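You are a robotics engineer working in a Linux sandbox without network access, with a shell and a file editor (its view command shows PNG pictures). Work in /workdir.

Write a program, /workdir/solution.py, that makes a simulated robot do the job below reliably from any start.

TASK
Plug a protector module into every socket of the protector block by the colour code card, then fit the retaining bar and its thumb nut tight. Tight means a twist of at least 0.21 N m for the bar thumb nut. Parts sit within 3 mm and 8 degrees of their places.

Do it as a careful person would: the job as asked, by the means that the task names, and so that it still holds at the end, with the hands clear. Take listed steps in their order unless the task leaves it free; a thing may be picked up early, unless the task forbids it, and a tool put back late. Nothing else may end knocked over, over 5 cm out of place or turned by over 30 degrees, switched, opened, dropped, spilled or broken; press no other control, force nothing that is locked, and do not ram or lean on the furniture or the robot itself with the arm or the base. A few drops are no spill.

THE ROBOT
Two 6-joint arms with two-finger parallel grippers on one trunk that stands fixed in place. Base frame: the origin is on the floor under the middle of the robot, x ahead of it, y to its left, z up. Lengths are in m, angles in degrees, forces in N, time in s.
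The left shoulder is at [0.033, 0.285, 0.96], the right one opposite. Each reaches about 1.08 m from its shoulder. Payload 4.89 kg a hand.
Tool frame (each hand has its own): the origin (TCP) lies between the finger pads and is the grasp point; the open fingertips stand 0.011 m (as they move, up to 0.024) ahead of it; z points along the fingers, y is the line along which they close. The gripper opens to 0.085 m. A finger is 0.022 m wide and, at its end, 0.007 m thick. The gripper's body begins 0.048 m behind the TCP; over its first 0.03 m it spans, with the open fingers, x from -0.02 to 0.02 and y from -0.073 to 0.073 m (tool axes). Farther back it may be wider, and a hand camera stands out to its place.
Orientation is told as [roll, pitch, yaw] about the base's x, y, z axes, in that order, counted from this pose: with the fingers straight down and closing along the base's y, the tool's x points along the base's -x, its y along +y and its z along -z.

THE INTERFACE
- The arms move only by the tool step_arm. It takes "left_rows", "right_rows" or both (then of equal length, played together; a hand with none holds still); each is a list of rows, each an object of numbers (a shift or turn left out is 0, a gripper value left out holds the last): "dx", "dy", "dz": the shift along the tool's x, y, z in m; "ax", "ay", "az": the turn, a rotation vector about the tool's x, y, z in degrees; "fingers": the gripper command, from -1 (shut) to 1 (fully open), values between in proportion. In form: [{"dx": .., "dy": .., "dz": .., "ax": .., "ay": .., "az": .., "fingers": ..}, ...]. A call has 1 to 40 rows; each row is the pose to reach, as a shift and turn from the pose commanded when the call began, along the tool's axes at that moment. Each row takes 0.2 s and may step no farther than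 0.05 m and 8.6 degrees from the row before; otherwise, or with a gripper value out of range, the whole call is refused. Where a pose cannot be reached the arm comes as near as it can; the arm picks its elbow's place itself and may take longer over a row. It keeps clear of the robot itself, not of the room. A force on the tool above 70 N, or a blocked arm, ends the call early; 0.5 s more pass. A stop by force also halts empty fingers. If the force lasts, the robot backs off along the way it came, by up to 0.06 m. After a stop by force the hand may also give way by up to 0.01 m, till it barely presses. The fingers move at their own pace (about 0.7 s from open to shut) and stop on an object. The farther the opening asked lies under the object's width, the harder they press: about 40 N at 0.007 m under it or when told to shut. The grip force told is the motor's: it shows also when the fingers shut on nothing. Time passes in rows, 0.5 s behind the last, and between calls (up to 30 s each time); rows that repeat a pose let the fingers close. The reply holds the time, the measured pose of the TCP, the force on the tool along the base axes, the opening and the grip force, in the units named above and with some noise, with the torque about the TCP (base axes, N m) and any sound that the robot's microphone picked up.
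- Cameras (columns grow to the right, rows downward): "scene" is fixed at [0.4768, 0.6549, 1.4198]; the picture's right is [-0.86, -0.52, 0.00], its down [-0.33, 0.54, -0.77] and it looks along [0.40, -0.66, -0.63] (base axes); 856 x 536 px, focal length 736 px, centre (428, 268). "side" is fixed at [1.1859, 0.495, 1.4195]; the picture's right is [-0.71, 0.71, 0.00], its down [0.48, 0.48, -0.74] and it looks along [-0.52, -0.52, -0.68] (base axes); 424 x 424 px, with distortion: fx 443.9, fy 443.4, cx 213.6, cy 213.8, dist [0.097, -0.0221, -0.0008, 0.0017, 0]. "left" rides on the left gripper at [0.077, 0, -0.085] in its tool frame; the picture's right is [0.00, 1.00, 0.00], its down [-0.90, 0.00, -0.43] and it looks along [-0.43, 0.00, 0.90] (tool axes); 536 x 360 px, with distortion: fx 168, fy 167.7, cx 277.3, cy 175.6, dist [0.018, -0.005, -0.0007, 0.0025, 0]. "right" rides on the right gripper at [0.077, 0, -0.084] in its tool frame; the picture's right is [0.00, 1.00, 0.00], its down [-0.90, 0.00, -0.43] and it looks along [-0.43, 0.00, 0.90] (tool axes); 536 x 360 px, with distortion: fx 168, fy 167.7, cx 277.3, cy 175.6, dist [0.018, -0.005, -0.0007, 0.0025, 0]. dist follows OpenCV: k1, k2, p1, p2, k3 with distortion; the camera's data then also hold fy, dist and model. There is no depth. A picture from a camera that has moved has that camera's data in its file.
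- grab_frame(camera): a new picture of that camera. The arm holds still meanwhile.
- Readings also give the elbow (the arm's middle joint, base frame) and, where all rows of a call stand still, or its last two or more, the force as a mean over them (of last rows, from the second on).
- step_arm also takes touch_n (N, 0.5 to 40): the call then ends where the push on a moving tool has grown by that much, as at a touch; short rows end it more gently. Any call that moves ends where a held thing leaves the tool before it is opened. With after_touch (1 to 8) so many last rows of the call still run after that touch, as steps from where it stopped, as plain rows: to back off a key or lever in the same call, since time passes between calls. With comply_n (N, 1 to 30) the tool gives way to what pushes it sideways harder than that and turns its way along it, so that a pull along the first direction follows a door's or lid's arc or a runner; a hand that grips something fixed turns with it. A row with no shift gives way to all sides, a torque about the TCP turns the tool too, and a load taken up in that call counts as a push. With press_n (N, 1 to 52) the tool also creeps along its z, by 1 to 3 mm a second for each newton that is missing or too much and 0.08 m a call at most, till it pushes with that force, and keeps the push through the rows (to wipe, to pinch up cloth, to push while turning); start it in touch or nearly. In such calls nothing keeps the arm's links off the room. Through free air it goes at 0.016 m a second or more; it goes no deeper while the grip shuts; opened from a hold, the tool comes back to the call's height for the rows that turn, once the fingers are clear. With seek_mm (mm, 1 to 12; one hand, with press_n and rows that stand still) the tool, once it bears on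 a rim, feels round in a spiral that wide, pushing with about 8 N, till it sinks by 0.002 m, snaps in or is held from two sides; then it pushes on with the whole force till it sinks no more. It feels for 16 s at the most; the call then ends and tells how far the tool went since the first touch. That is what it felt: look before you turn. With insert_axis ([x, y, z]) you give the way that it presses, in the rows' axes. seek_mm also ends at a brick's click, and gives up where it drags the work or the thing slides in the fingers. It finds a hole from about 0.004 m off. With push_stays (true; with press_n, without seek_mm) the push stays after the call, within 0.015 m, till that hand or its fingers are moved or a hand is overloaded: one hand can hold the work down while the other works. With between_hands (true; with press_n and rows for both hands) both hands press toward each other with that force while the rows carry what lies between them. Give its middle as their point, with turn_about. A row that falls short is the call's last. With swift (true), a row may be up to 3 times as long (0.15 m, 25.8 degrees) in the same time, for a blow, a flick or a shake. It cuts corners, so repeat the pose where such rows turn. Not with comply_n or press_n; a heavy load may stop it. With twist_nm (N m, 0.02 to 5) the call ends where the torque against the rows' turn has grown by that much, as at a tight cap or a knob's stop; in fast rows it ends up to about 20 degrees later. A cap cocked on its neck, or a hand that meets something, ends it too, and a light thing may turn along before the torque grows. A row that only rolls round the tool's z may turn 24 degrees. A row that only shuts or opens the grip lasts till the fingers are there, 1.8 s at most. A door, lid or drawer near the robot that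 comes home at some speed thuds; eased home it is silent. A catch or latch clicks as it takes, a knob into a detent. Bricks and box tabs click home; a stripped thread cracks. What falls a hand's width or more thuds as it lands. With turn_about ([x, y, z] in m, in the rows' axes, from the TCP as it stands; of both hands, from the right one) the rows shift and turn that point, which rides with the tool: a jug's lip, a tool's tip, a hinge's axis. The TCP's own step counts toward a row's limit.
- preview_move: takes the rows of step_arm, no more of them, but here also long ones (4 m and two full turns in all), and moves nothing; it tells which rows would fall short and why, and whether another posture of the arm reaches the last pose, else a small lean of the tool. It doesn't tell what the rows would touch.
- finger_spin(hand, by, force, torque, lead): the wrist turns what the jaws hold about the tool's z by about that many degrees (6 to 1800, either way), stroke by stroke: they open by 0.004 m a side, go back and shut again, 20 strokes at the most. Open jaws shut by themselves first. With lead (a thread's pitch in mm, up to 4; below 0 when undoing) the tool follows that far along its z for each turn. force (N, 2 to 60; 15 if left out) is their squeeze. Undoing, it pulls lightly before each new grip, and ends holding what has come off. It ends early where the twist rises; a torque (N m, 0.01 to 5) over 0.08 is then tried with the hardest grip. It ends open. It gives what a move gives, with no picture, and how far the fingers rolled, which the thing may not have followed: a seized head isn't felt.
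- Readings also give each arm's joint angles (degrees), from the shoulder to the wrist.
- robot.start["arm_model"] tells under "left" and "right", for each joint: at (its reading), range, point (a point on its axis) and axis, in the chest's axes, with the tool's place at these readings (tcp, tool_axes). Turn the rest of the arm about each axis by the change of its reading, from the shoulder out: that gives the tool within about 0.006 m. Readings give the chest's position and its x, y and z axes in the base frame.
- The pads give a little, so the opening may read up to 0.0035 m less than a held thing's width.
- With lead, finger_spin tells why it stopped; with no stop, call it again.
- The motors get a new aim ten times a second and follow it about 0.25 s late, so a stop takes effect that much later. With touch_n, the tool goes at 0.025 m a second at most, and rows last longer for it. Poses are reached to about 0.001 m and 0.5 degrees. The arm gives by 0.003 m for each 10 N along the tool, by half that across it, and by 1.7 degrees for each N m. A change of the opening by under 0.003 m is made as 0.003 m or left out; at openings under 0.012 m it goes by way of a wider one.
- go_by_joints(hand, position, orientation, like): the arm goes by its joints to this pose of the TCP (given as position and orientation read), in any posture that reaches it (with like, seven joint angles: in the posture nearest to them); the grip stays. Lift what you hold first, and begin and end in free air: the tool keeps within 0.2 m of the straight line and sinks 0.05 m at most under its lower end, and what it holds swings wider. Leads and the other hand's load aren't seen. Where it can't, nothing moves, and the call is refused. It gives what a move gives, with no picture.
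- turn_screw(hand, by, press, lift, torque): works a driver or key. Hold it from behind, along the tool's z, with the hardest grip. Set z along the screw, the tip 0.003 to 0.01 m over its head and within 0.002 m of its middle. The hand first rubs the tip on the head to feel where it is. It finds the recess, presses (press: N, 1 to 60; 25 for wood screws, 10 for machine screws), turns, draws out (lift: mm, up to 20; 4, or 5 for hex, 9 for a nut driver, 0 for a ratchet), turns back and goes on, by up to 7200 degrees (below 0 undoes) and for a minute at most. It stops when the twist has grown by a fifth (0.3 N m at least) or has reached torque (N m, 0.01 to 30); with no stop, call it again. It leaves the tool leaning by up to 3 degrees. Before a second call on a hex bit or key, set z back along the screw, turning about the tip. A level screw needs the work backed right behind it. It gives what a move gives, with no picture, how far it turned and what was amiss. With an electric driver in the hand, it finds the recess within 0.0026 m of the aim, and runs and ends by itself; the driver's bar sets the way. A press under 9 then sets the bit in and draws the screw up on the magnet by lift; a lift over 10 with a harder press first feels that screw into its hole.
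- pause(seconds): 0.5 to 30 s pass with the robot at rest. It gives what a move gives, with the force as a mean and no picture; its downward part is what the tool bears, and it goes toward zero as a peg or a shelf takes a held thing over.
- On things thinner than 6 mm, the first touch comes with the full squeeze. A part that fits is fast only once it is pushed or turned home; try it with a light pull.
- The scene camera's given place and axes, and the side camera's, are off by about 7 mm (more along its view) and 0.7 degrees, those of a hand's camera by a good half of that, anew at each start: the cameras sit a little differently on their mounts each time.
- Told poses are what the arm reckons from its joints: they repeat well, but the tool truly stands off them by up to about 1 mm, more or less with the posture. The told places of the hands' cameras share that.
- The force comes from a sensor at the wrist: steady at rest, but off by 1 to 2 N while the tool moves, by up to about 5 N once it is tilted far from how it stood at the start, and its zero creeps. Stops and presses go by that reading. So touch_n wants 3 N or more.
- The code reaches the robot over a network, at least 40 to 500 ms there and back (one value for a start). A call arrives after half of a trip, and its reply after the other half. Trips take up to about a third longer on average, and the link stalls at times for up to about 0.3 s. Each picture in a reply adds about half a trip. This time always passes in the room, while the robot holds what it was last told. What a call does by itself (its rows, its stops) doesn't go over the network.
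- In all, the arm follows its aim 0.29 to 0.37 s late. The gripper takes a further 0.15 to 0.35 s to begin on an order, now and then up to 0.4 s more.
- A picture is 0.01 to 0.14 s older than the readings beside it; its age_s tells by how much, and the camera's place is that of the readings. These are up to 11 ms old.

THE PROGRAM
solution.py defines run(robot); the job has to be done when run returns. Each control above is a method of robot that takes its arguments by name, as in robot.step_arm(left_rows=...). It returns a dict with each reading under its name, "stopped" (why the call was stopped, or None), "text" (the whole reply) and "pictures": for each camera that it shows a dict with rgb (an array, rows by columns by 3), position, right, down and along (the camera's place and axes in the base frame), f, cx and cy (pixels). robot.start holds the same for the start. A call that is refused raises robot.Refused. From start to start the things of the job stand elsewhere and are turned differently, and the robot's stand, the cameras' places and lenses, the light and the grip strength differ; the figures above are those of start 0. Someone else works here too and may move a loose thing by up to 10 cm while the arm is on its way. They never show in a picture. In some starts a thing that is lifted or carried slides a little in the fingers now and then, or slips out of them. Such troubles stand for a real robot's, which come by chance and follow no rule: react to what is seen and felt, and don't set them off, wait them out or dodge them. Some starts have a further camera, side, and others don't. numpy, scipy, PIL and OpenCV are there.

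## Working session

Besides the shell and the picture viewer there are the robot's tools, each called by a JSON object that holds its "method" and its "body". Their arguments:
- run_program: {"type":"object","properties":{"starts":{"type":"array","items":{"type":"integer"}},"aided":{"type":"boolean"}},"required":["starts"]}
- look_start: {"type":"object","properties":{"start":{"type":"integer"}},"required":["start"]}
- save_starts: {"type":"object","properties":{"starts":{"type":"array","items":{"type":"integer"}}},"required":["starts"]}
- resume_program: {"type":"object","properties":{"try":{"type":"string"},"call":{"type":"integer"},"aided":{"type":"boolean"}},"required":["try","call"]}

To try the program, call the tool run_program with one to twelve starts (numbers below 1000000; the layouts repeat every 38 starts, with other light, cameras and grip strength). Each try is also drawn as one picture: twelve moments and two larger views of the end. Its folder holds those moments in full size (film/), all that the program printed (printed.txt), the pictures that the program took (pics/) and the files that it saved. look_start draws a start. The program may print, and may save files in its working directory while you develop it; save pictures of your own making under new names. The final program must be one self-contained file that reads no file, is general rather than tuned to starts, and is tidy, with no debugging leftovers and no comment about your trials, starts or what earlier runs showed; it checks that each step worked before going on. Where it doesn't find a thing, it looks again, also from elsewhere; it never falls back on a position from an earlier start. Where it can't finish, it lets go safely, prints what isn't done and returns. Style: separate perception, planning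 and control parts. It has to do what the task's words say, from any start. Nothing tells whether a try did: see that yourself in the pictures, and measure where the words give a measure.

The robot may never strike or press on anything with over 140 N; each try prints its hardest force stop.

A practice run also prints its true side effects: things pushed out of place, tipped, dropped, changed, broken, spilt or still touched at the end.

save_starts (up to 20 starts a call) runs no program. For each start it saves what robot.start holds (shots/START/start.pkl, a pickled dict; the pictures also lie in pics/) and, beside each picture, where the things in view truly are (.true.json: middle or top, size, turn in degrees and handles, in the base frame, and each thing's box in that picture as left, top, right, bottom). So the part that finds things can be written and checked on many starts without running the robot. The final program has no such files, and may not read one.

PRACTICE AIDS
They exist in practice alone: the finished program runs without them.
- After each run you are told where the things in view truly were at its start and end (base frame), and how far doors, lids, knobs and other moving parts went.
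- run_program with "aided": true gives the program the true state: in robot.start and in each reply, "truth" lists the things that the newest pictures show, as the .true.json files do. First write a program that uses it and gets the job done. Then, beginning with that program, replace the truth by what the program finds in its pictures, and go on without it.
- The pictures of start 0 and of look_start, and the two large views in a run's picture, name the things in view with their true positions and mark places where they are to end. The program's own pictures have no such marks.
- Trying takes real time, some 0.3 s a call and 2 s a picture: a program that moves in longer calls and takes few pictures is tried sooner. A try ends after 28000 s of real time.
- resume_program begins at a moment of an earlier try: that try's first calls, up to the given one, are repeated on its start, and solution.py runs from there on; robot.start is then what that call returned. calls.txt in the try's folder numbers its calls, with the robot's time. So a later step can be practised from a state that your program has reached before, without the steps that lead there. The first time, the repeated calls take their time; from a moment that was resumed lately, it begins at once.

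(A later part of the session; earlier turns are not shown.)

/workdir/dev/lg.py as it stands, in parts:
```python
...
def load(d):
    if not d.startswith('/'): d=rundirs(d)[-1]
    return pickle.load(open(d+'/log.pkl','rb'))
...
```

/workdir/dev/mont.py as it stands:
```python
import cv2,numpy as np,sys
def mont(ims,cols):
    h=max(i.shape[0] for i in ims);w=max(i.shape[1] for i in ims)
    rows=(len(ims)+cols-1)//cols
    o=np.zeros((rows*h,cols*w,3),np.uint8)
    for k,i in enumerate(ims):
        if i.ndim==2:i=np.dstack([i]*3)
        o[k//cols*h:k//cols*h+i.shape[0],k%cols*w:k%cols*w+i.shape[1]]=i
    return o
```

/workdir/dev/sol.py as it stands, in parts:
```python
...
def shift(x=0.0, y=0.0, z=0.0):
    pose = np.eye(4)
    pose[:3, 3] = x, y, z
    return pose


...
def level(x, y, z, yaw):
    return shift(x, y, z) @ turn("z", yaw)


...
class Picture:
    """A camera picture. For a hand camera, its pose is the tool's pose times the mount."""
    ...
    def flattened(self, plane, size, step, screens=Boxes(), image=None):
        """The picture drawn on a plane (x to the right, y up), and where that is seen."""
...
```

{"method": "run_program", "body": {"starts": [1012,1013,1014,1015,1016,1017,1018,1019,1020,1021,1022,1023]}}

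```text
start 1012: the program ran to its end; ended at 1119 s after 388 calls; force stops 0; side effects: none; picture: runs/024_start1012/film.png
truly, at the start (base frame, m): protector block middle [0.883, 0.105, 0.77], turned -90.0 degrees; retaining bar middle [1.015, -0.173, 0.753], turned -89.0 degrees; protector module middle [0.805, -0.08, 0.754], turned 94.0 degrees; protector module middle [0.89, -0.199, 0.768], turned -88.0 degrees; protector module middle [0.845, -0.117, 0.768], turned -88.0 degrees; protector module middle [0.887, -0.115, 0.768], turned -88.0 degrees; protector module middle [0.93, -0.156, 0.768], turned -88.0 degrees; protector module middle [0.796, -0.189, 0.748], turned -4.0 degrees; protector module middle [0.888, -0.157, 0.768], turned -88.0 degrees; protector module middle [0.832, -0.241, 0.748], turned 62.0 degrees; protector module middle [0.932, -0.198, 0.768], turned -88.0 degrees; protector module middle [0.927, -0.072, 0.768], turned -88.0 degrees; protector module middle [0.885, -0.073, 0.768], turned -88.0 degrees; protector module middle [0.929, -0.114, 0.768], turned -88.0 degrees; bar thumb nut middle [0.861, -0.305, 0.752], turned 46.0 degrees
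truly, at the end (base frame, m): protector block middle [0.883, 0.105, 0.77], turned -90.0 degrees; retaining bar middle [0.883, 0.105, 0.788], turned -90.0 degrees; protector module middle [0.902, 0.02, 0.779], turned -90.0 degrees; protector module middle [0.864, 0.02, 0.779], turned 90.0 degrees; protector module middle [0.864, 0.054, 0.779], turned -90.0 degrees; protector module middle [0.864, 0.19, 0.778], turned -90.0 degrees; protector module middle [0.902, 0.054, 0.779], turned -90.0 degrees; protector module middle [0.864, 0.156, 0.779], turned 90.0 degrees; protector module middle [0.902, 0.088, 0.779], turned -90.0 degrees; protector module middle [0.902, 0.122, 0.779], turned 90.0 degrees; protector module middle [0.864, 0.122, 0.779], turned -91.0 degrees; protector module middle [0.902, 0.156, 0.779], turned -90.0 degrees; protector module middle [0.902, 0.19, 0.779], turned -90.0 degrees; protector module middle [0.864, 0.088, 0.778], turned -90.0 degrees; bar thumb nut middle [0.883, 0.105, 0.804], turned 103.0 degrees
Done: every socket has its module, the bar is on and the thumb nut is tight.

start 1013: the program ran to its end; ended at 1013 s after 349 calls; force stops 0; side effects: none; picture: runs/024_start1013/film.png
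truly, at the start (base frame, m): protector block middle [0.783, 0.155, 0.77], turned -90.0 degrees; retaining bar middle [0.905, -0.1, 0.753], turned -93.0 degrees; protector module middle [0.749, -0.054, 0.768], turned -91.0 degrees; protector module middle [0.789, -0.181, 0.768], turned -91.0 degrees; protector module middle [0.749, -0.096, 0.768], turned -91.0 degrees; protector module middle [0.791, -0.097, 0.768], turned -91.0 degrees; protector module middle [0.832, -0.14, 0.768], turned -91.0 degrees; protector module middle [0.748, -0.138, 0.768], turned -91.0 degrees; protector module middle [0.79, -0.139, 0.768], turned -91.0 degrees; protector module middle [0.686, -0.133, 0.748], turned -132.0 degrees; protector module middle [0.831, -0.182, 0.768], turned -91.0 degrees; protector module middle [0.86, 0.003, 0.748], turned -11.0 degrees; protector module middle [0.791, -0.055, 0.768], turned -91.0 degrees; protector module middle [0.833, -0.098, 0.768], turned -91.0 degrees; bar thumb nut middle [0.762, -0.28, 0.752], turned -6.0 degrees; colour code card middle [0.906, 0.165, 0.79], turned -90.0 degrees
truly, at the end (base frame, m): protector block middle [0.783, 0.155, 0.77], turned -90.0 degrees; retaining bar middle [0.783, 0.154, 0.788], turned -90.0 degrees; protector module middle [0.802, 0.24, 0.779], turned -90.0 degrees; protector module middle [0.764, 0.07, 0.779], turned -90.0 degrees; protector module middle [0.764, 0.206, 0.779], turned -90.0 degrees; protector module middle [0.764, 0.24, 0.779], turned -90.0 degrees; protector module middle [0.764, 0.172, 0.779], turned 90.0 degrees; protector module middle [0.764, 0.104, 0.779], turned -90.0 degrees; protector module middle [0.802, 0.138, 0.779], turned -90.0 degrees; protector module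 middle [0.802, 0.07, 0.779], turned 90.0 degrees; protector module middle [0.802, 0.104, 0.779], turned 90.0 degrees; protector module middle [0.764, 0.138, 0.779], turned -90.0 degrees; protector module middle [0.802, 0.172, 0.779], turned 90.0 degrees; protector module middle [0.802, 0.206, 0.779], turned -90.0 degrees; bar thumb nut middle [0.783, 0.155, 0.804], turned 34.0 degrees
Trying again: the left hand missed the blue module.
Trying again: the left fingers met something on their way to the blue module.
Trying again: the blue module touched down early.
Done: every socket has its module, the bar is on and the thumb nut is tight.

start 1014: the program ran to its end; ended at 1152 s after 397 calls; force stops 0; side effects: none; picture: runs/024_start1014/film.png
truly, at the start (base frame, m): protector block middle [0.883, 0.255, 0.77], turned -90.0 degrees; retaining bar middle [1.007, -0.003, 0.753], turned -90.0 degrees; protector module middle [0.838, 0.1, 0.748], turned 93.0 degrees; protector module middle [0.883, -0.063, 0.768], turned -90.0 degrees; protector module middle [0.841, 0.021, 0.768], turned -90.0 degrees; protector module middle [0.883, 0.021, 0.768], turned -90.0 degrees; protector module middle [0.925, -0.021, 0.768], turned -90.0 degrees; protector module middle [0.841, -0.021, 0.768], turned -90.0 degrees; protector module middle [0.883, -0.021, 0.768], turned -90.0 degrees; protector module middle [0.792, -0.025, 0.748], turned 129.0 degrees; protector module middle [0.925, -0.063, 0.768], turned -90.0 degrees; protector module middle [0.946, 0.1, 0.748], turned 113.0 degrees; protector module middle [0.883, 0.063, 0.768], turned -90.0 degrees; protector module middle [0.96, -0.001, 0.748], turned 179.0 degrees; bar thumb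 nut middle [0.914, -0.131, 0.752], turned 39.0 degrees; module holder middle [0.883, 0.0, 0.75], turned -90.0 degrees
truly, at the end (base frame, m): protector block middle [0.883, 0.255, 0.77], turned -90.0 degrees; retaining bar middle [0.883, 0.256, 0.788], turned -90.0 degrees; protector module middle [0.902, 0.17, 0.779], turned 90.0 degrees; protector module middle [0.902, 0.306, 0.779], turned -91.0 degrees; protector module middle [0.902, 0.34, 0.779], turned -90.0 degrees; protector module middle [0.864, 0.34, 0.779], turned -90.0 degrees; protector module middle [0.902, 0.204, 0.779], turned -90.0 degrees; protector module middle [0.902, 0.272, 0.779], turned 90.0 degrees; protector module middle [0.902, 0.238, 0.779], turned -90.0 degrees; protector module middle [0.864, 0.204, 0.778], turned 90.0 degrees; protector module middle [0.864, 0.272, 0.779], turned 90.0 degrees; protector module middle [0.864, 0.17, 0.779], turned 90.0 degrees; protector module middle [0.864, 0.306, 0.779], turned -90.0 degrees; protector module middle [0.864, 0.238, 0.779], turned -90.0 degrees; bar thumb nut middle [0.883, 0.255, 0.804], turned 66.0 degrees
Done: every socket has its module, the bar is on and the thumb nut is tight.

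start 1015: the program ran to its end; ended at 1131 s after 405 calls; force stops 0; side effects: none; picture: runs/024_start1015/film.png
truly, at the start (base frame, m): protector block middle [0.883, 0.105, 0.77], turned -90.0 degrees; retaining bar middle [1.019, -0.172, 0.753], turned -90.0 degrees; protector module middle [0.803, -0.065, 0.748], turned -26.0 degrees; protector module middle [0.896, -0.231, 0.768], turned -91.0 degrees; protector module middle [0.855, -0.147, 0.768], turned -91.0 degrees; protector module middle [0.897, -0.147, 0.768], turned -91.0 degrees; protector module middle [0.939, -0.19, 0.768], turned -91.0 degrees; protector module middle [0.855, -0.189, 0.768], turned -91.0 degrees; protector module middle [0.897, -0.189, 0.768], turned -91.0 degrees; protector module middle [0.854, -0.231, 0.768], turned -91.0 degrees; protector module middle [0.938, -0.232, 0.768], turned -91.0 degrees; protector module middle [0.973, -0.043, 0.748], turned -174.0 degrees; protector module middle [0.933, -0.056, 0.75], turned -172.0 degrees; protector module middle [0.939, -0.148, 0.768], turned -91.0 degrees; bar thumb nut middle [0.898, -0.295, 0.752], turned -55.0 degrees
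truly, at the end (base frame, m): protector block middle [0.883, 0.105, 0.77], turned -90.0 degrees; retaining bar middle [0.883, 0.105, 0.788], turned -90.0 degrees; protector module middle [0.902, 0.19, 0.779], turned -90.0 degrees; protector module middle [0.864, 0.019, 0.779], turned 90.0 degrees; protector module middle [0.864, 0.156, 0.779], turned -90.0 degrees; protector module middle [0.902, 0.088, 0.779], turned -90.0 degrees; protector module middle [0.902, 0.054, 0.779], turned -90.0 degrees; protector module middle [0.902, 0.019, 0.779], turned 90.0 degrees; protector module middle [0.864, 0.19, 0.779], turned -90.0 degrees; protector module middle [0.864, 0.054, 0.779], turned -90.0 degrees; protector module middle [0.864, 0.122, 0.779], turned -90.0 degrees; protector module middle [0.902, 0.155, 0.779], turned -90.0 degrees; protector module middle [0.902, 0.122, 0.779], turned 90.0 degrees; protector module middle [0.864, 0.088, 0.779], turned -90.0 degrees; bar thumb nut middle [0.883, 0.105, 0.804], turned -13.0 degrees
Trying again: the right hand missed the black module.
Done: every socket has its module, the bar is on and the thumb nut is tight.

start 1016: the program ran to its end; ended at 897 s after 317 calls; force stops 0; side effects: none; picture: runs/024_start1016/film.png
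truly, at the start (base frame, m): protector block middle [0.833, 0.055, 0.77], turned -90.0 degrees; retaining bar middle [0.957, -0.221, 0.753], turned -91.0 degrees; protector module middle [0.733, -0.045, 0.748], turned -157.0 degrees; protector module middle [0.819, -0.274, 0.768], turned -88.0 degrees; protector module middle [0.774, -0.191, 0.768], turned -88.0 degrees; protector module middle [0.816, -0.19, 0.768], turned -88.0 degrees; protector module middle [0.859, -0.23, 0.768], turned -88.0 degrees; protector module middle [0.775, -0.233, 0.768], turned -88.0 degrees; protector module middle [0.817, -0.232, 0.768], turned -88.0 degrees; protector module middle [0.777, -0.275, 0.768], turned -88.0 degrees; protector module middle [0.861, -0.272, 0.768], turned -88.0 degrees; protector module middle [0.856, -0.146, 0.768], turned -88.0 degrees; protector module middle [0.814, -0.148, 0.768], turned -88.0 degrees; protector module middle [0.893, -0.205, 0.748], turned 19.0 degrees; bar thumb nut middle [0.853, -0.339, 0.752], turned 33.0 degrees; module holder middle [0.816, -0.211, 0.75], turned -88.0 degrees
truly, at the end (base frame, m): protector block middle [0.833, 0.055, 0.77], turned -90.0 degrees; retaining bar middle [0.833, 0.055, 0.788], turned -90.0 degrees; protector module middle [0.852, 0.072, 0.779], turned 90.0 degrees; protector module middle [0.814, -0.03, 0.779], turned -90.0 degrees; protector module middle [0.814, 0.106, 0.779], turned -90.0 degrees; protector module middle [0.852, 0.038, 0.779], turned -90.0 degrees; protector module middle [0.852, 0.004, 0.778], turned -90.0 degrees; protector module middle [0.852, -0.03, 0.778], turned -90.0 degrees; protector module middle [0.814, 0.14, 0.779], turned -90.0 degrees; protector module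 middle [0.814, 0.004, 0.779], turned -90.0 degrees; protector module middle [0.814, 0.072, 0.779], turned 90.0 degrees; protector module middle [0.852, 0.106, 0.779], turned 90.0 degrees; protector module middle [0.852, 0.14, 0.779], turned -90.0 degrees; protector module middle [0.814, 0.038, 0.778], turned -90.0 degrees; bar thumb nut middle [0.833, 0.055, 0.804], turned 48.0 degrees
Done: every socket has its module, the bar is on and the thumb nut is tight.

start 1017: the program ran to its end; ended at 1327 s after 435 calls; force stops 0; side effects: none; picture: runs/024_start1017/film.png
truly, at the start (base frame, m): protector block middle [0.733, 0.255, 0.77], turned -90.0 degrees; retaining bar middle [0.854, -0.028, 0.753], turned -88.0 degrees; protector module middle [0.665, 0.101, 0.748], turned 134.0 degrees; protector module middle [0.733, -0.063, 0.768], turned -90.0 degrees; protector module middle [0.648, 0.005, 0.748], turned 21.0 degrees; protector module middle [0.733, 0.021, 0.768], turned -90.0 degrees; protector module middle [0.814, -0.04, 0.748], turned 16.0 degrees; protector module middle [0.691, -0.021, 0.768], turned -90.0 degrees; protector module middle [0.733, -0.021, 0.768], turned -90.0 degrees; protector module middle [0.633, -0.072, 0.748], turned -100.0 degrees; protector module middle [0.775, -0.063, 0.768], turned -90.0 degrees; protector module middle [0.775, 0.063, 0.768], turned -90.0 degrees; protector module middle [0.735, 0.103, 0.748], turned 96.0 degrees; protector module middle [0.775, 0.021, 0.768], turned -90.0 degrees; bar thumb nut middle [0.751, -0.121, 0.752], turned -104.0 degrees; colour code card middle [0.856, 0.265, 0.79], turned -90.0 degrees
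truly, at the end (base frame, m): protector block middle [0.733, 0.255, 0.77], turned -90.0 degrees; retaining bar middle [0.733, 0.255, 0.788], turned -90.0 degrees; protector module middle [0.714, 0.306, 0.779], turned 90.0 degrees; protector module middle [0.714, 0.238, 0.779], turned -90.0 degrees; protector module middle [0.752, 0.17, 0.779], turned 90.0 degrees; protector module middle [0.714, 0.34, 0.779], turned -90.0 degrees; protector module middle [0.714, 0.272, 0.779], turned 90.0 degrees; protector module middle [0.752, 0.34, 0.779], turned -90.0 degrees; protector module middle [0.752, 0.238, 0.779], turned -90.0 degrees; protector module middle [0.714, 0.204, 0.778], turned 90.0 degrees; protector module middle [0.752, 0.204, 0.779], turned -90.0 degrees; protector module middle [0.714, 0.17, 0.779], turned 90.0 degrees; protector module middle [0.752, 0.272, 0.779], turned 90.0 degrees; protector module middle [0.752, 0.306, 0.778], turned -90.0 degrees; bar thumb nut middle [0.733, 0.255, 0.804], turned -149.0 degrees
Trying again: the blue module slipped out of the left hand.
Trying again: the green module did not go into its place.
Trying again: the green module touched down early.
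Done: every socket has its module, the bar is on and the thumb nut is tight.

start 1018: the program ran to its end; ended at 1266 s after 450 calls; force stops 0; side effects: none; picture: runs/024_start1018/film.png
truly, at the start (base frame, m): protector block middle [0.863, 0.164, 0.77], turned 79.0 degrees; retaining bar middle [1.015, -0.095, 0.753], turned -88.0 degrees; protector module middle [0.806, -0.013, 0.748], turned -47.0 degrees; protector module middle [0.883, -0.163, 0.768], turned -90.0 degrees; protector module middle [0.841, -0.079, 0.768], turned -90.0 degrees; protector module middle [0.883, -0.079, 0.768], turned -90.0 degrees; protector module middle [0.925, -0.121, 0.768], turned -90.0 degrees; protector module middle [0.841, -0.121, 0.768], turned -90.0 degrees; protector module middle [0.883, -0.121, 0.768], turned -90.0 degrees; protector module middle [0.86, -0.214, 0.748], turned 57.0 degrees; protector module middle [0.947, -0.199, 0.748], turned 93.0 degrees; protector module middle [0.956, 0.002, 0.748], turned 91.0 degrees; protector module middle [0.883, -0.037, 0.768], turned -90.0 degrees; protector module middle [0.925, -0.079, 0.768], turned -90.0 degrees; bar thumb nut middle [0.854, -0.243, 0.752], turned -34.0 degrees
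truly, at the end (base frame, m): protector block middle [0.863, 0.164, 0.77], turned 79.0 degrees; retaining bar middle [0.863, 0.164, 0.788], turned -101.0 degrees; protector module middle [0.872, 0.11, 0.779], turned -101.0 degrees; protector module middle [0.835, 0.118, 0.779], turned -101.0 degrees; protector module middle [0.861, 0.251, 0.779], turned -101.0 degrees; protector module middle [0.848, 0.184, 0.779], turned 78.0 degrees; protector module middle [0.855, 0.218, 0.779], turned -101.0 degrees; protector module middle [0.828, 0.084, 0.779], turned 79.0 degrees; protector module middle [0.865, 0.077, 0.779], turned -101.0 degrees; protector module middle [0.841, 0.151, 0.779], turned -102.0 degrees; protector module middle [0.879, 0.143, 0.779], turned -101.0 degrees; protector module middle [0.885, 0.177, 0.779], turned 78.0 degrees; protector module middle [0.892, 0.21, 0.779], turned -101.0 degrees; protector module middle [0.899, 0.243, 0.779], turned -101.0 degrees; bar thumb nut middle [0.863, 0.164, 0.804], turned 45.0 degrees
Trying again: the black module slipped out of the right hand.
Trying again: the right fingers met something on their way to the blue module.
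Done: every socket has its module, the bar is on and the thumb nut is tight.

start 1019: the program ran to its end; ended at 1216 s after 427 calls; force stops 0; side effects: none; picture: runs/024_start1019/film.png
truly, at the start (base frame, m): protector block middle [0.883, 0.155, 0.77], turned -90.0 degrees; retaining bar middle [1.007, -0.124, 0.753], turned -91.0 degrees; protector module middle [0.851, -0.002, 0.748], turned 84.0 degrees; protector module middle [0.883, -0.163, 0.768], turned -90.0 degrees; protector module middle [0.841, -0.079, 0.768], turned -90.0 degrees; protector module middle [0.883, -0.079, 0.768], turned -90.0 degrees; protector module middle [0.925, -0.121, 0.768], turned -90.0 degrees; protector module middle [0.841, -0.121, 0.768], turned -90.0 degrees; protector module middle [0.883, -0.121, 0.768], turned -90.0 degrees; protector module middle [0.797, -0.205, 0.75], turned 109.0 degrees; protector module middle [0.961, -0.155, 0.748], turned 4.0 degrees; protector module middle [0.925, -0.037, 0.768], turned -90.0 degrees; protector module middle [0.883, -0.037, 0.768], turned -90.0 degrees; protector module middle [0.925, -0.079, 0.768], turned -90.0 degrees; bar thumb nut middle [0.853, -0.247, 0.752], turned -27.0 degrees
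truly, at the end (base frame, m): protector block middle [0.883, 0.155, 0.77], turned -90.0 degrees; retaining bar middle [0.883, 0.156, 0.788], turned -90.0 degrees; protector module middle [0.902, 0.069, 0.779], turned -90.0 degrees; protector module middle [0.864, 0.07, 0.779], turned -90.0 degrees; protector module middle [0.902, 0.24, 0.778], turned -90.0 degrees; protector module middle [0.864, 0.24, 0.779], turned -90.0 degrees; protector module middle [0.864, 0.172, 0.779], turned 90.0 degrees; protector module middle [0.864, 0.103, 0.779], turned -90.0 degrees; protector module middle [0.902, 0.138, 0.779], turned -90.0 degrees; protector module middle [0.902, 0.172, 0.779], turned -90.0 degrees; protector module middle [0.902, 0.104, 0.779], turned -90.0 degrees; protector module middle [0.902, 0.206, 0.779], turned -90.0 degrees; protector module middle [0.864, 0.206, 0.779], turned -90.0 degrees; protector module middle [0.864, 0.138, 0.779], turned -90.0 degrees; bar thumb nut middle [0.883, 0.155, 0.804], turned 18.0 degrees
Trying again: the left hand has no room for the blue module.
Trying again: the blue module did not go into its place.
Done: every socket has its module, the bar is on and the thumb nut is tight.

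start 1020: the program ran to its end; ended at 810 s after 299 calls; force stops 0; side effects: none; picture: runs/024_start1020/film.png
truly, at the start (base frame, m): protector block middle [0.833, 0.255, 0.77], turned -90.0 degrees; retaining bar middle [0.959, -0.013, 0.753], turned -84.0 degrees; protector module middle [0.804, 0.08, 0.768], turned -94.0 degrees; protector module middle [0.837, -0.048, 0.768], turned -94.0 degrees; protector module middle [0.746, 0.045, 0.748], turned 16.0 degrees; protector module middle [0.843, 0.035, 0.768], turned -94.0 degrees; protector module middle [0.882, -0.009, 0.768], turned -94.0 degrees; protector module middle [0.798, -0.004, 0.768], turned -94.0 degrees; protector module middle [0.84, -0.006, 0.768], turned -94.0 degrees; protector module middle [0.736, -0.066, 0.748], turned 83.0 degrees; protector module middle [0.879, -0.051, 0.768], turned -94.0 degrees; protector module middle [0.888, 0.074, 0.768], turned -94.0 degrees; protector module middle [0.846, 0.077, 0.768], turned -94.0 degrees; protector module middle [0.885, 0.032, 0.768], turned -94.0 degrees; bar thumb nut middle [0.829, -0.134, 0.752], turned 140.0 degrees; module holder middle [0.842, 0.014, 0.75], turned -94.0 degrees
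truly, at the end (base frame, m): protector block middle [0.833, 0.255, 0.77], turned -90.0 degrees; retaining bar middle [0.833, 0.255, 0.788], turned -90.0 degrees; protector module middle [0.852, 0.34, 0.779], turned -90.0 degrees; protector module middle [0.814, 0.238, 0.779], turned -90.0 degrees; protector module middle [0.852, 0.17, 0.779], turned 90.0 degrees; protector module middle [0.814, 0.34, 0.779], turned -90.0 degrees; protector module middle [0.814, 0.272, 0.779], turned 90.0 degrees; protector module middle [0.814, 0.306, 0.779], turned -90.0 degrees; protector module middle [0.852, 0.238, 0.778], turned -90.0 degrees; protector module middle [0.852, 0.272, 0.779], turned 90.0 degrees; protector module middle [0.852, 0.204, 0.779], turned -90.0 degrees; protector module middle [0.852, 0.306, 0.779], turned -90.0 degrees; protector module middle [0.814, 0.204, 0.779], turned -90.0 degrees; protector module middle [0.814, 0.17, 0.779], turned -90.0 degrees; bar thumb nut middle [0.833, 0.255, 0.804], turned 165.0 degrees
Done: every socket has its module, the bar is on and the thumb nut is tight.

start 1021: the program ran to its end; ended at 1293 s after 410 calls; force stops 0; side effects: none; picture: runs/024_start1021/film.png
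truly, at the start (base frame, m): protector block middle [0.883, 0.105, 0.77], turned -90.0 degrees; retaining bar middle [1.011, -0.169, 0.753], turned -92.0 degrees; protector module middle [0.841, -0.087, 0.768], turned -90.0 degrees; protector module middle [0.883, -0.213, 0.768], turned -90.0 degrees; protector module middle [0.81, -0.124, 0.748], turned -2.0 degrees; protector module middle [0.883, -0.129, 0.768], turned -90.0 degrees; protector module middle [0.959, -0.175, 0.764], turned -123.0 degrees; protector module middle [0.806, -0.193, 0.748], turned 8.0 degrees; protector module middle [0.883, -0.171, 0.768], turned -90.0 degrees; protector module middle [0.8, -0.247, 0.748], turned 53.0 degrees; protector module middle [0.963, -0.235, 0.748], turned -12.0 degrees; protector module middle [0.957, -0.056, 0.748], turned -163.0 degrees; protector module middle [0.883, -0.087, 0.768], turned -90.0 degrees; protector module middle [0.925, -0.129, 0.768], turned -90.0 degrees; bar thumb nut middle [0.888, -0.288, 0.752], turned 143.0 degrees
truly, at the end (base frame, m): protector block middle [0.883, 0.105, 0.77], turned -90.0 degrees; retaining bar middle [0.883, 0.106, 0.788], turned -90.0 degrees; protector module middle [0.902, 0.19, 0.779], turned -90.0 degrees; protector module middle [0.864, 0.02, 0.779], turned 90.0 degrees; protector module middle [0.902, 0.122, 0.778], turned -90.0 degrees; protector module middle [0.864, 0.19, 0.779], turned -90.0 degrees; protector module middle [0.864, 0.122, 0.779], turned -90.0 degrees; protector module middle [0.902, 0.02, 0.779], turned -90.0 degrees; protector module middle [0.901, 0.088, 0.779], turned -90.0 degrees; protector module middle [0.864, 0.156, 0.779], turned 89.0 degrees; protector module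 middle [0.902, 0.054, 0.779], turned -90.0 degrees; protector module middle [0.902, 0.156, 0.778], turned -90.0 degrees; protector module middle [0.864, 0.054, 0.779], turned -90.0 degrees; protector module middle [0.864, 0.088, 0.779], turned -90.0 degrees; bar thumb nut middle [0.883, 0.105, 0.804], turned -174.0 degrees
Trying again: the right hand did not get through (stopped in row 3 (right hand): the held thing left the tool; the commanded pose is now the measured one).
Done: every socket has its module, the bar is on and the thumb nut is tight.

start 1022: the program ran to its end; ended at 977 s after 382 calls; force stops 0; side effects: none; picture: runs/024_start1022/film.png
truly, at the start (base frame, m): protector block middle [0.883, 0.105, 0.77], turned -90.0 degrees; retaining bar middle [1.011, -0.165, 0.753], turned -85.0 degrees; protector module middle [0.841, -0.105, 0.768], turned -89.0 degrees; protector module middle [0.886, -0.23, 0.768], turned -89.0 degrees; protector module middle [0.789, -0.11, 0.748], turned -173.0 degrees; protector module middle [0.884, -0.146, 0.768], turned -89.0 degrees; protector module middle [0.927, -0.187, 0.768], turned -89.0 degrees; protector module middle [0.843, -0.189, 0.768], turned -89.0 degrees; protector module middle [0.885, -0.188, 0.768], turned -89.0 degrees; protector module middle [0.803, -0.209, 0.748], turned -12.0 degrees; protector module middle [0.928, -0.229, 0.768], turned -89.0 degrees; protector module middle [0.925, -0.103, 0.768], turned -89.0 degrees; protector module middle [0.883, -0.104, 0.768], turned -89.0 degrees; protector module middle [0.926, -0.145, 0.768], turned -89.0 degrees; bar thumb nut middle [0.863, -0.313, 0.752], turned 103.0 degrees; module holder middle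 [0.885, -0.167, 0.75], turned -89.0 degrees
truly, at the end (base frame, m): protector block middle [0.883, 0.105, 0.77], turned -90.0 degrees; retaining bar middle [0.883, 0.105, 0.788], turned -90.0 degrees; protector module middle [0.902, 0.19, 0.778], turned -90.0 degrees; protector module middle [0.864, 0.02, 0.779], turned 90.0 degrees; protector module middle [0.864, 0.156, 0.779], turned -90.0 degrees; protector module middle [0.864, 0.19, 0.779], turned -90.0 degrees; protector module middle [0.902, 0.054, 0.779], turned -90.0 degrees; protector module middle [0.864, 0.054, 0.778], turned -90.0 degrees; protector module middle [0.902, 0.088, 0.779], turned -90.0 degrees; protector module middle [0.902, 0.122, 0.779], turned 90.0 degrees; protector module middle [0.864, 0.122, 0.779], turned -90.0 degrees; protector module middle [0.902, 0.156, 0.779], turned -90.0 degrees; protector module middle [0.902, 0.02, 0.779], turned -90.0 degrees; protector module middle [0.864, 0.088, 0.779], turned -90.0 degrees; bar thumb nut middle [0.883, 0.105, 0.804], turned 161.0 degrees
Done: every socket has its module, the bar is on and the thumb nut is tight.

start 1023: the program ran to its end; ended at 1168 s after 419 calls; force stops 0; side effects: none; picture: runs/024_start1023/film.png
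truly, at the start (base frame, m): protector block middle [0.883, 0.205, 0.77], turned -90.0 degrees; retaining bar middle [0.984, -0.093, 0.753], turned -88.0 degrees; protector module middle [0.817, 0.054, 0.748], turned -110.0 degrees; protector module middle [0.878, -0.148, 0.748], turned -93.0 degrees; protector module middle [0.808, -0.029, 0.748], turned -2.0 degrees; protector module middle [0.883, -0.029, 0.768], turned -90.0 degrees; protector module middle [0.925, -0.071, 0.768], turned -90.0 degrees; protector module middle [0.792, -0.099, 0.748], turned 167.0 degrees; protector module middle [0.883, -0.071, 0.768], turned -90.0 degrees; protector module middle [0.841, -0.113, 0.768], turned -90.0 degrees; protector module middle [0.925, -0.113, 0.768], turned -90.0 degrees; protector module middle [0.925, 0.013, 0.768], turned -90.0 degrees; protector module middle [0.883, 0.013, 0.768], turned -90.0 degrees; protector module middle [0.925, -0.029, 0.768], turned -90.0 degrees; bar thumb nut middle [0.863, -0.194, 0.752], turned -78.0 degrees; module holder middle [0.883, -0.05, 0.75], turned -90.0 degrees
truly, at the end (base frame, m): protector block middle [0.883, 0.205, 0.77], turned -90.0 degrees; retaining bar middle [0.883, 0.205, 0.788], turned -90.0 degrees; protector module middle [0.902, 0.222, 0.779], turned 90.0 degrees; protector module middle [0.864, 0.188, 0.779], turned -90.0 degrees; protector module middle [0.902, 0.12, 0.779], turned 90.0 degrees; protector module middle [0.864, 0.29, 0.779], turned -90.0 degrees; protector module middle [0.864, 0.222, 0.779], turned 90.0 degrees; protector module middle [0.864, 0.154, 0.779], turned 89.0 degrees; protector module middle [0.902, 0.188, 0.779], turned -91.0 degrees; protector module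 middle [0.864, 0.256, 0.779], turned -90.0 degrees; protector module middle [0.902, 0.154, 0.779], turned -90.0 degrees; protector module middle [0.902, 0.256, 0.779], turned -90.0 degrees; protector module middle [0.902, 0.29, 0.778], turned -90.0 degrees; protector module middle [0.864, 0.12, 0.779], turned -91.0 degrees; bar thumb nut middle [0.883, 0.205, 0.804], turned -44.0 degrees
Done: every socket has its module, the bar is on and the thumb nut is tight.
```

View /workdir/runs/024_start1018/film.png

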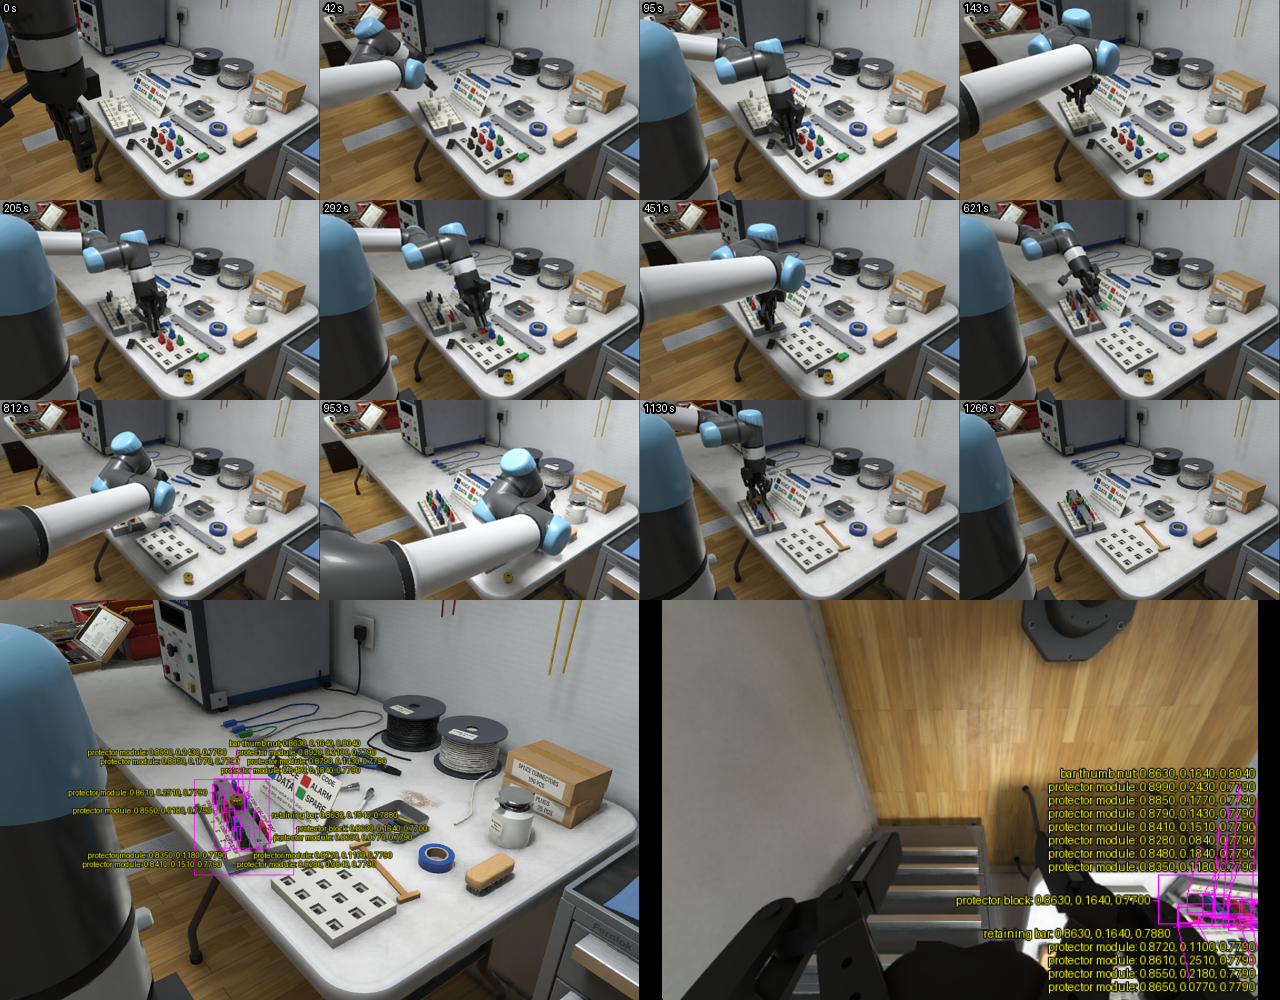

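```bash
cd /workdir/runs; ls 024_start1018 024_start1018/film; ls 024_start1018/pics | tail -6; for d in 024_*; do echo $d $(grep -c finger_spin $d/calls.txt); done; tail -12 024_start1018/calls.txt | cut -c1-250
```

```text
024_start1018:
calls.txt
film
film.png
pics
printed.txt
solution.py

024_start1018/film:
00_0s.png
01_42s.png
02_95s.png
03_143s.png
04_205s.png
05_292s.png
06_451s.png
07_621s.png
08_812s.png
09_953s.png
10_1130s.png
11_1266s.png
492_left.json
492_left.png
504_left.json
504_left.png
506_left.json
506_left.png
024_start1012 4
024_start1013 4
024_start1014 4
024_start1015 4
024_start1016 4
024_start1017 5
024_start1018 4
024_start1019 4
024_start1020 4
024_start1021 4
024_start1022 4
024_start1023 4
439 1074.0 s step_arm
440 1075.4 s step_arm
441 1129.8 s finger_spin
442 1193.1 s finger_spin
443 1240.5 s finger_spin
444 1253.5 s finger_spin
445 1255.5 s step_arm
446 1257.9 s step_arm
447 1258.0 s grab_frame
448 1260.9 s step_arm
449 1261.0 s grab_frame
450 1266.2 s step_arm
```

```bash
cd /workdir/dev; cat > endv.py <<'E'
from lg import *
B={1012:(.883,.105,-90),1013:(.783,.155,-90),1014:(.883,.255,-90),1015:(.883,.105,-90),1016:(.833,.055,-90),1017:(.733,.255,-90),1018:(.863,.164,-101),1019:(.883,.155,-90),1020:(.833,.255,-90),1021:(.883,.105,-90),1022:(.883,.105,-90),1023:(.883,.205,-90)}
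ims=[]
for s,(x,y,a) in B.items():
    f=sorted(glob.glob(f'/workdir/runs/024_start{s}/pics/*.json'))[-1]
    d=json.load(open(f));d['rgb']=cv2.imread(f[:-4]+'png')[...,::-1];p=Picture(d)
    im,_=p.flattened(level(x,y,.775,a)@shift(y=.075),(.27,.29),.00055,image=p.rgb)
    im=np.clip(im[...,::-1],0,255);im=np.ascontiguousarray((255*(im/im.max())**.8).astype(np.uint8))
    cv2.putText(im,str(s),(5,22),0,.7,(0,0,255),2);ims.append(im)
cv2.imwrite('/workdir/v/e1.png',mont(ims[:6],3));cv2.imwrite('/workdir/v/e2.png',mont(ims[6:],3))
E
python3 endv.py
```

```text
(no output)
```

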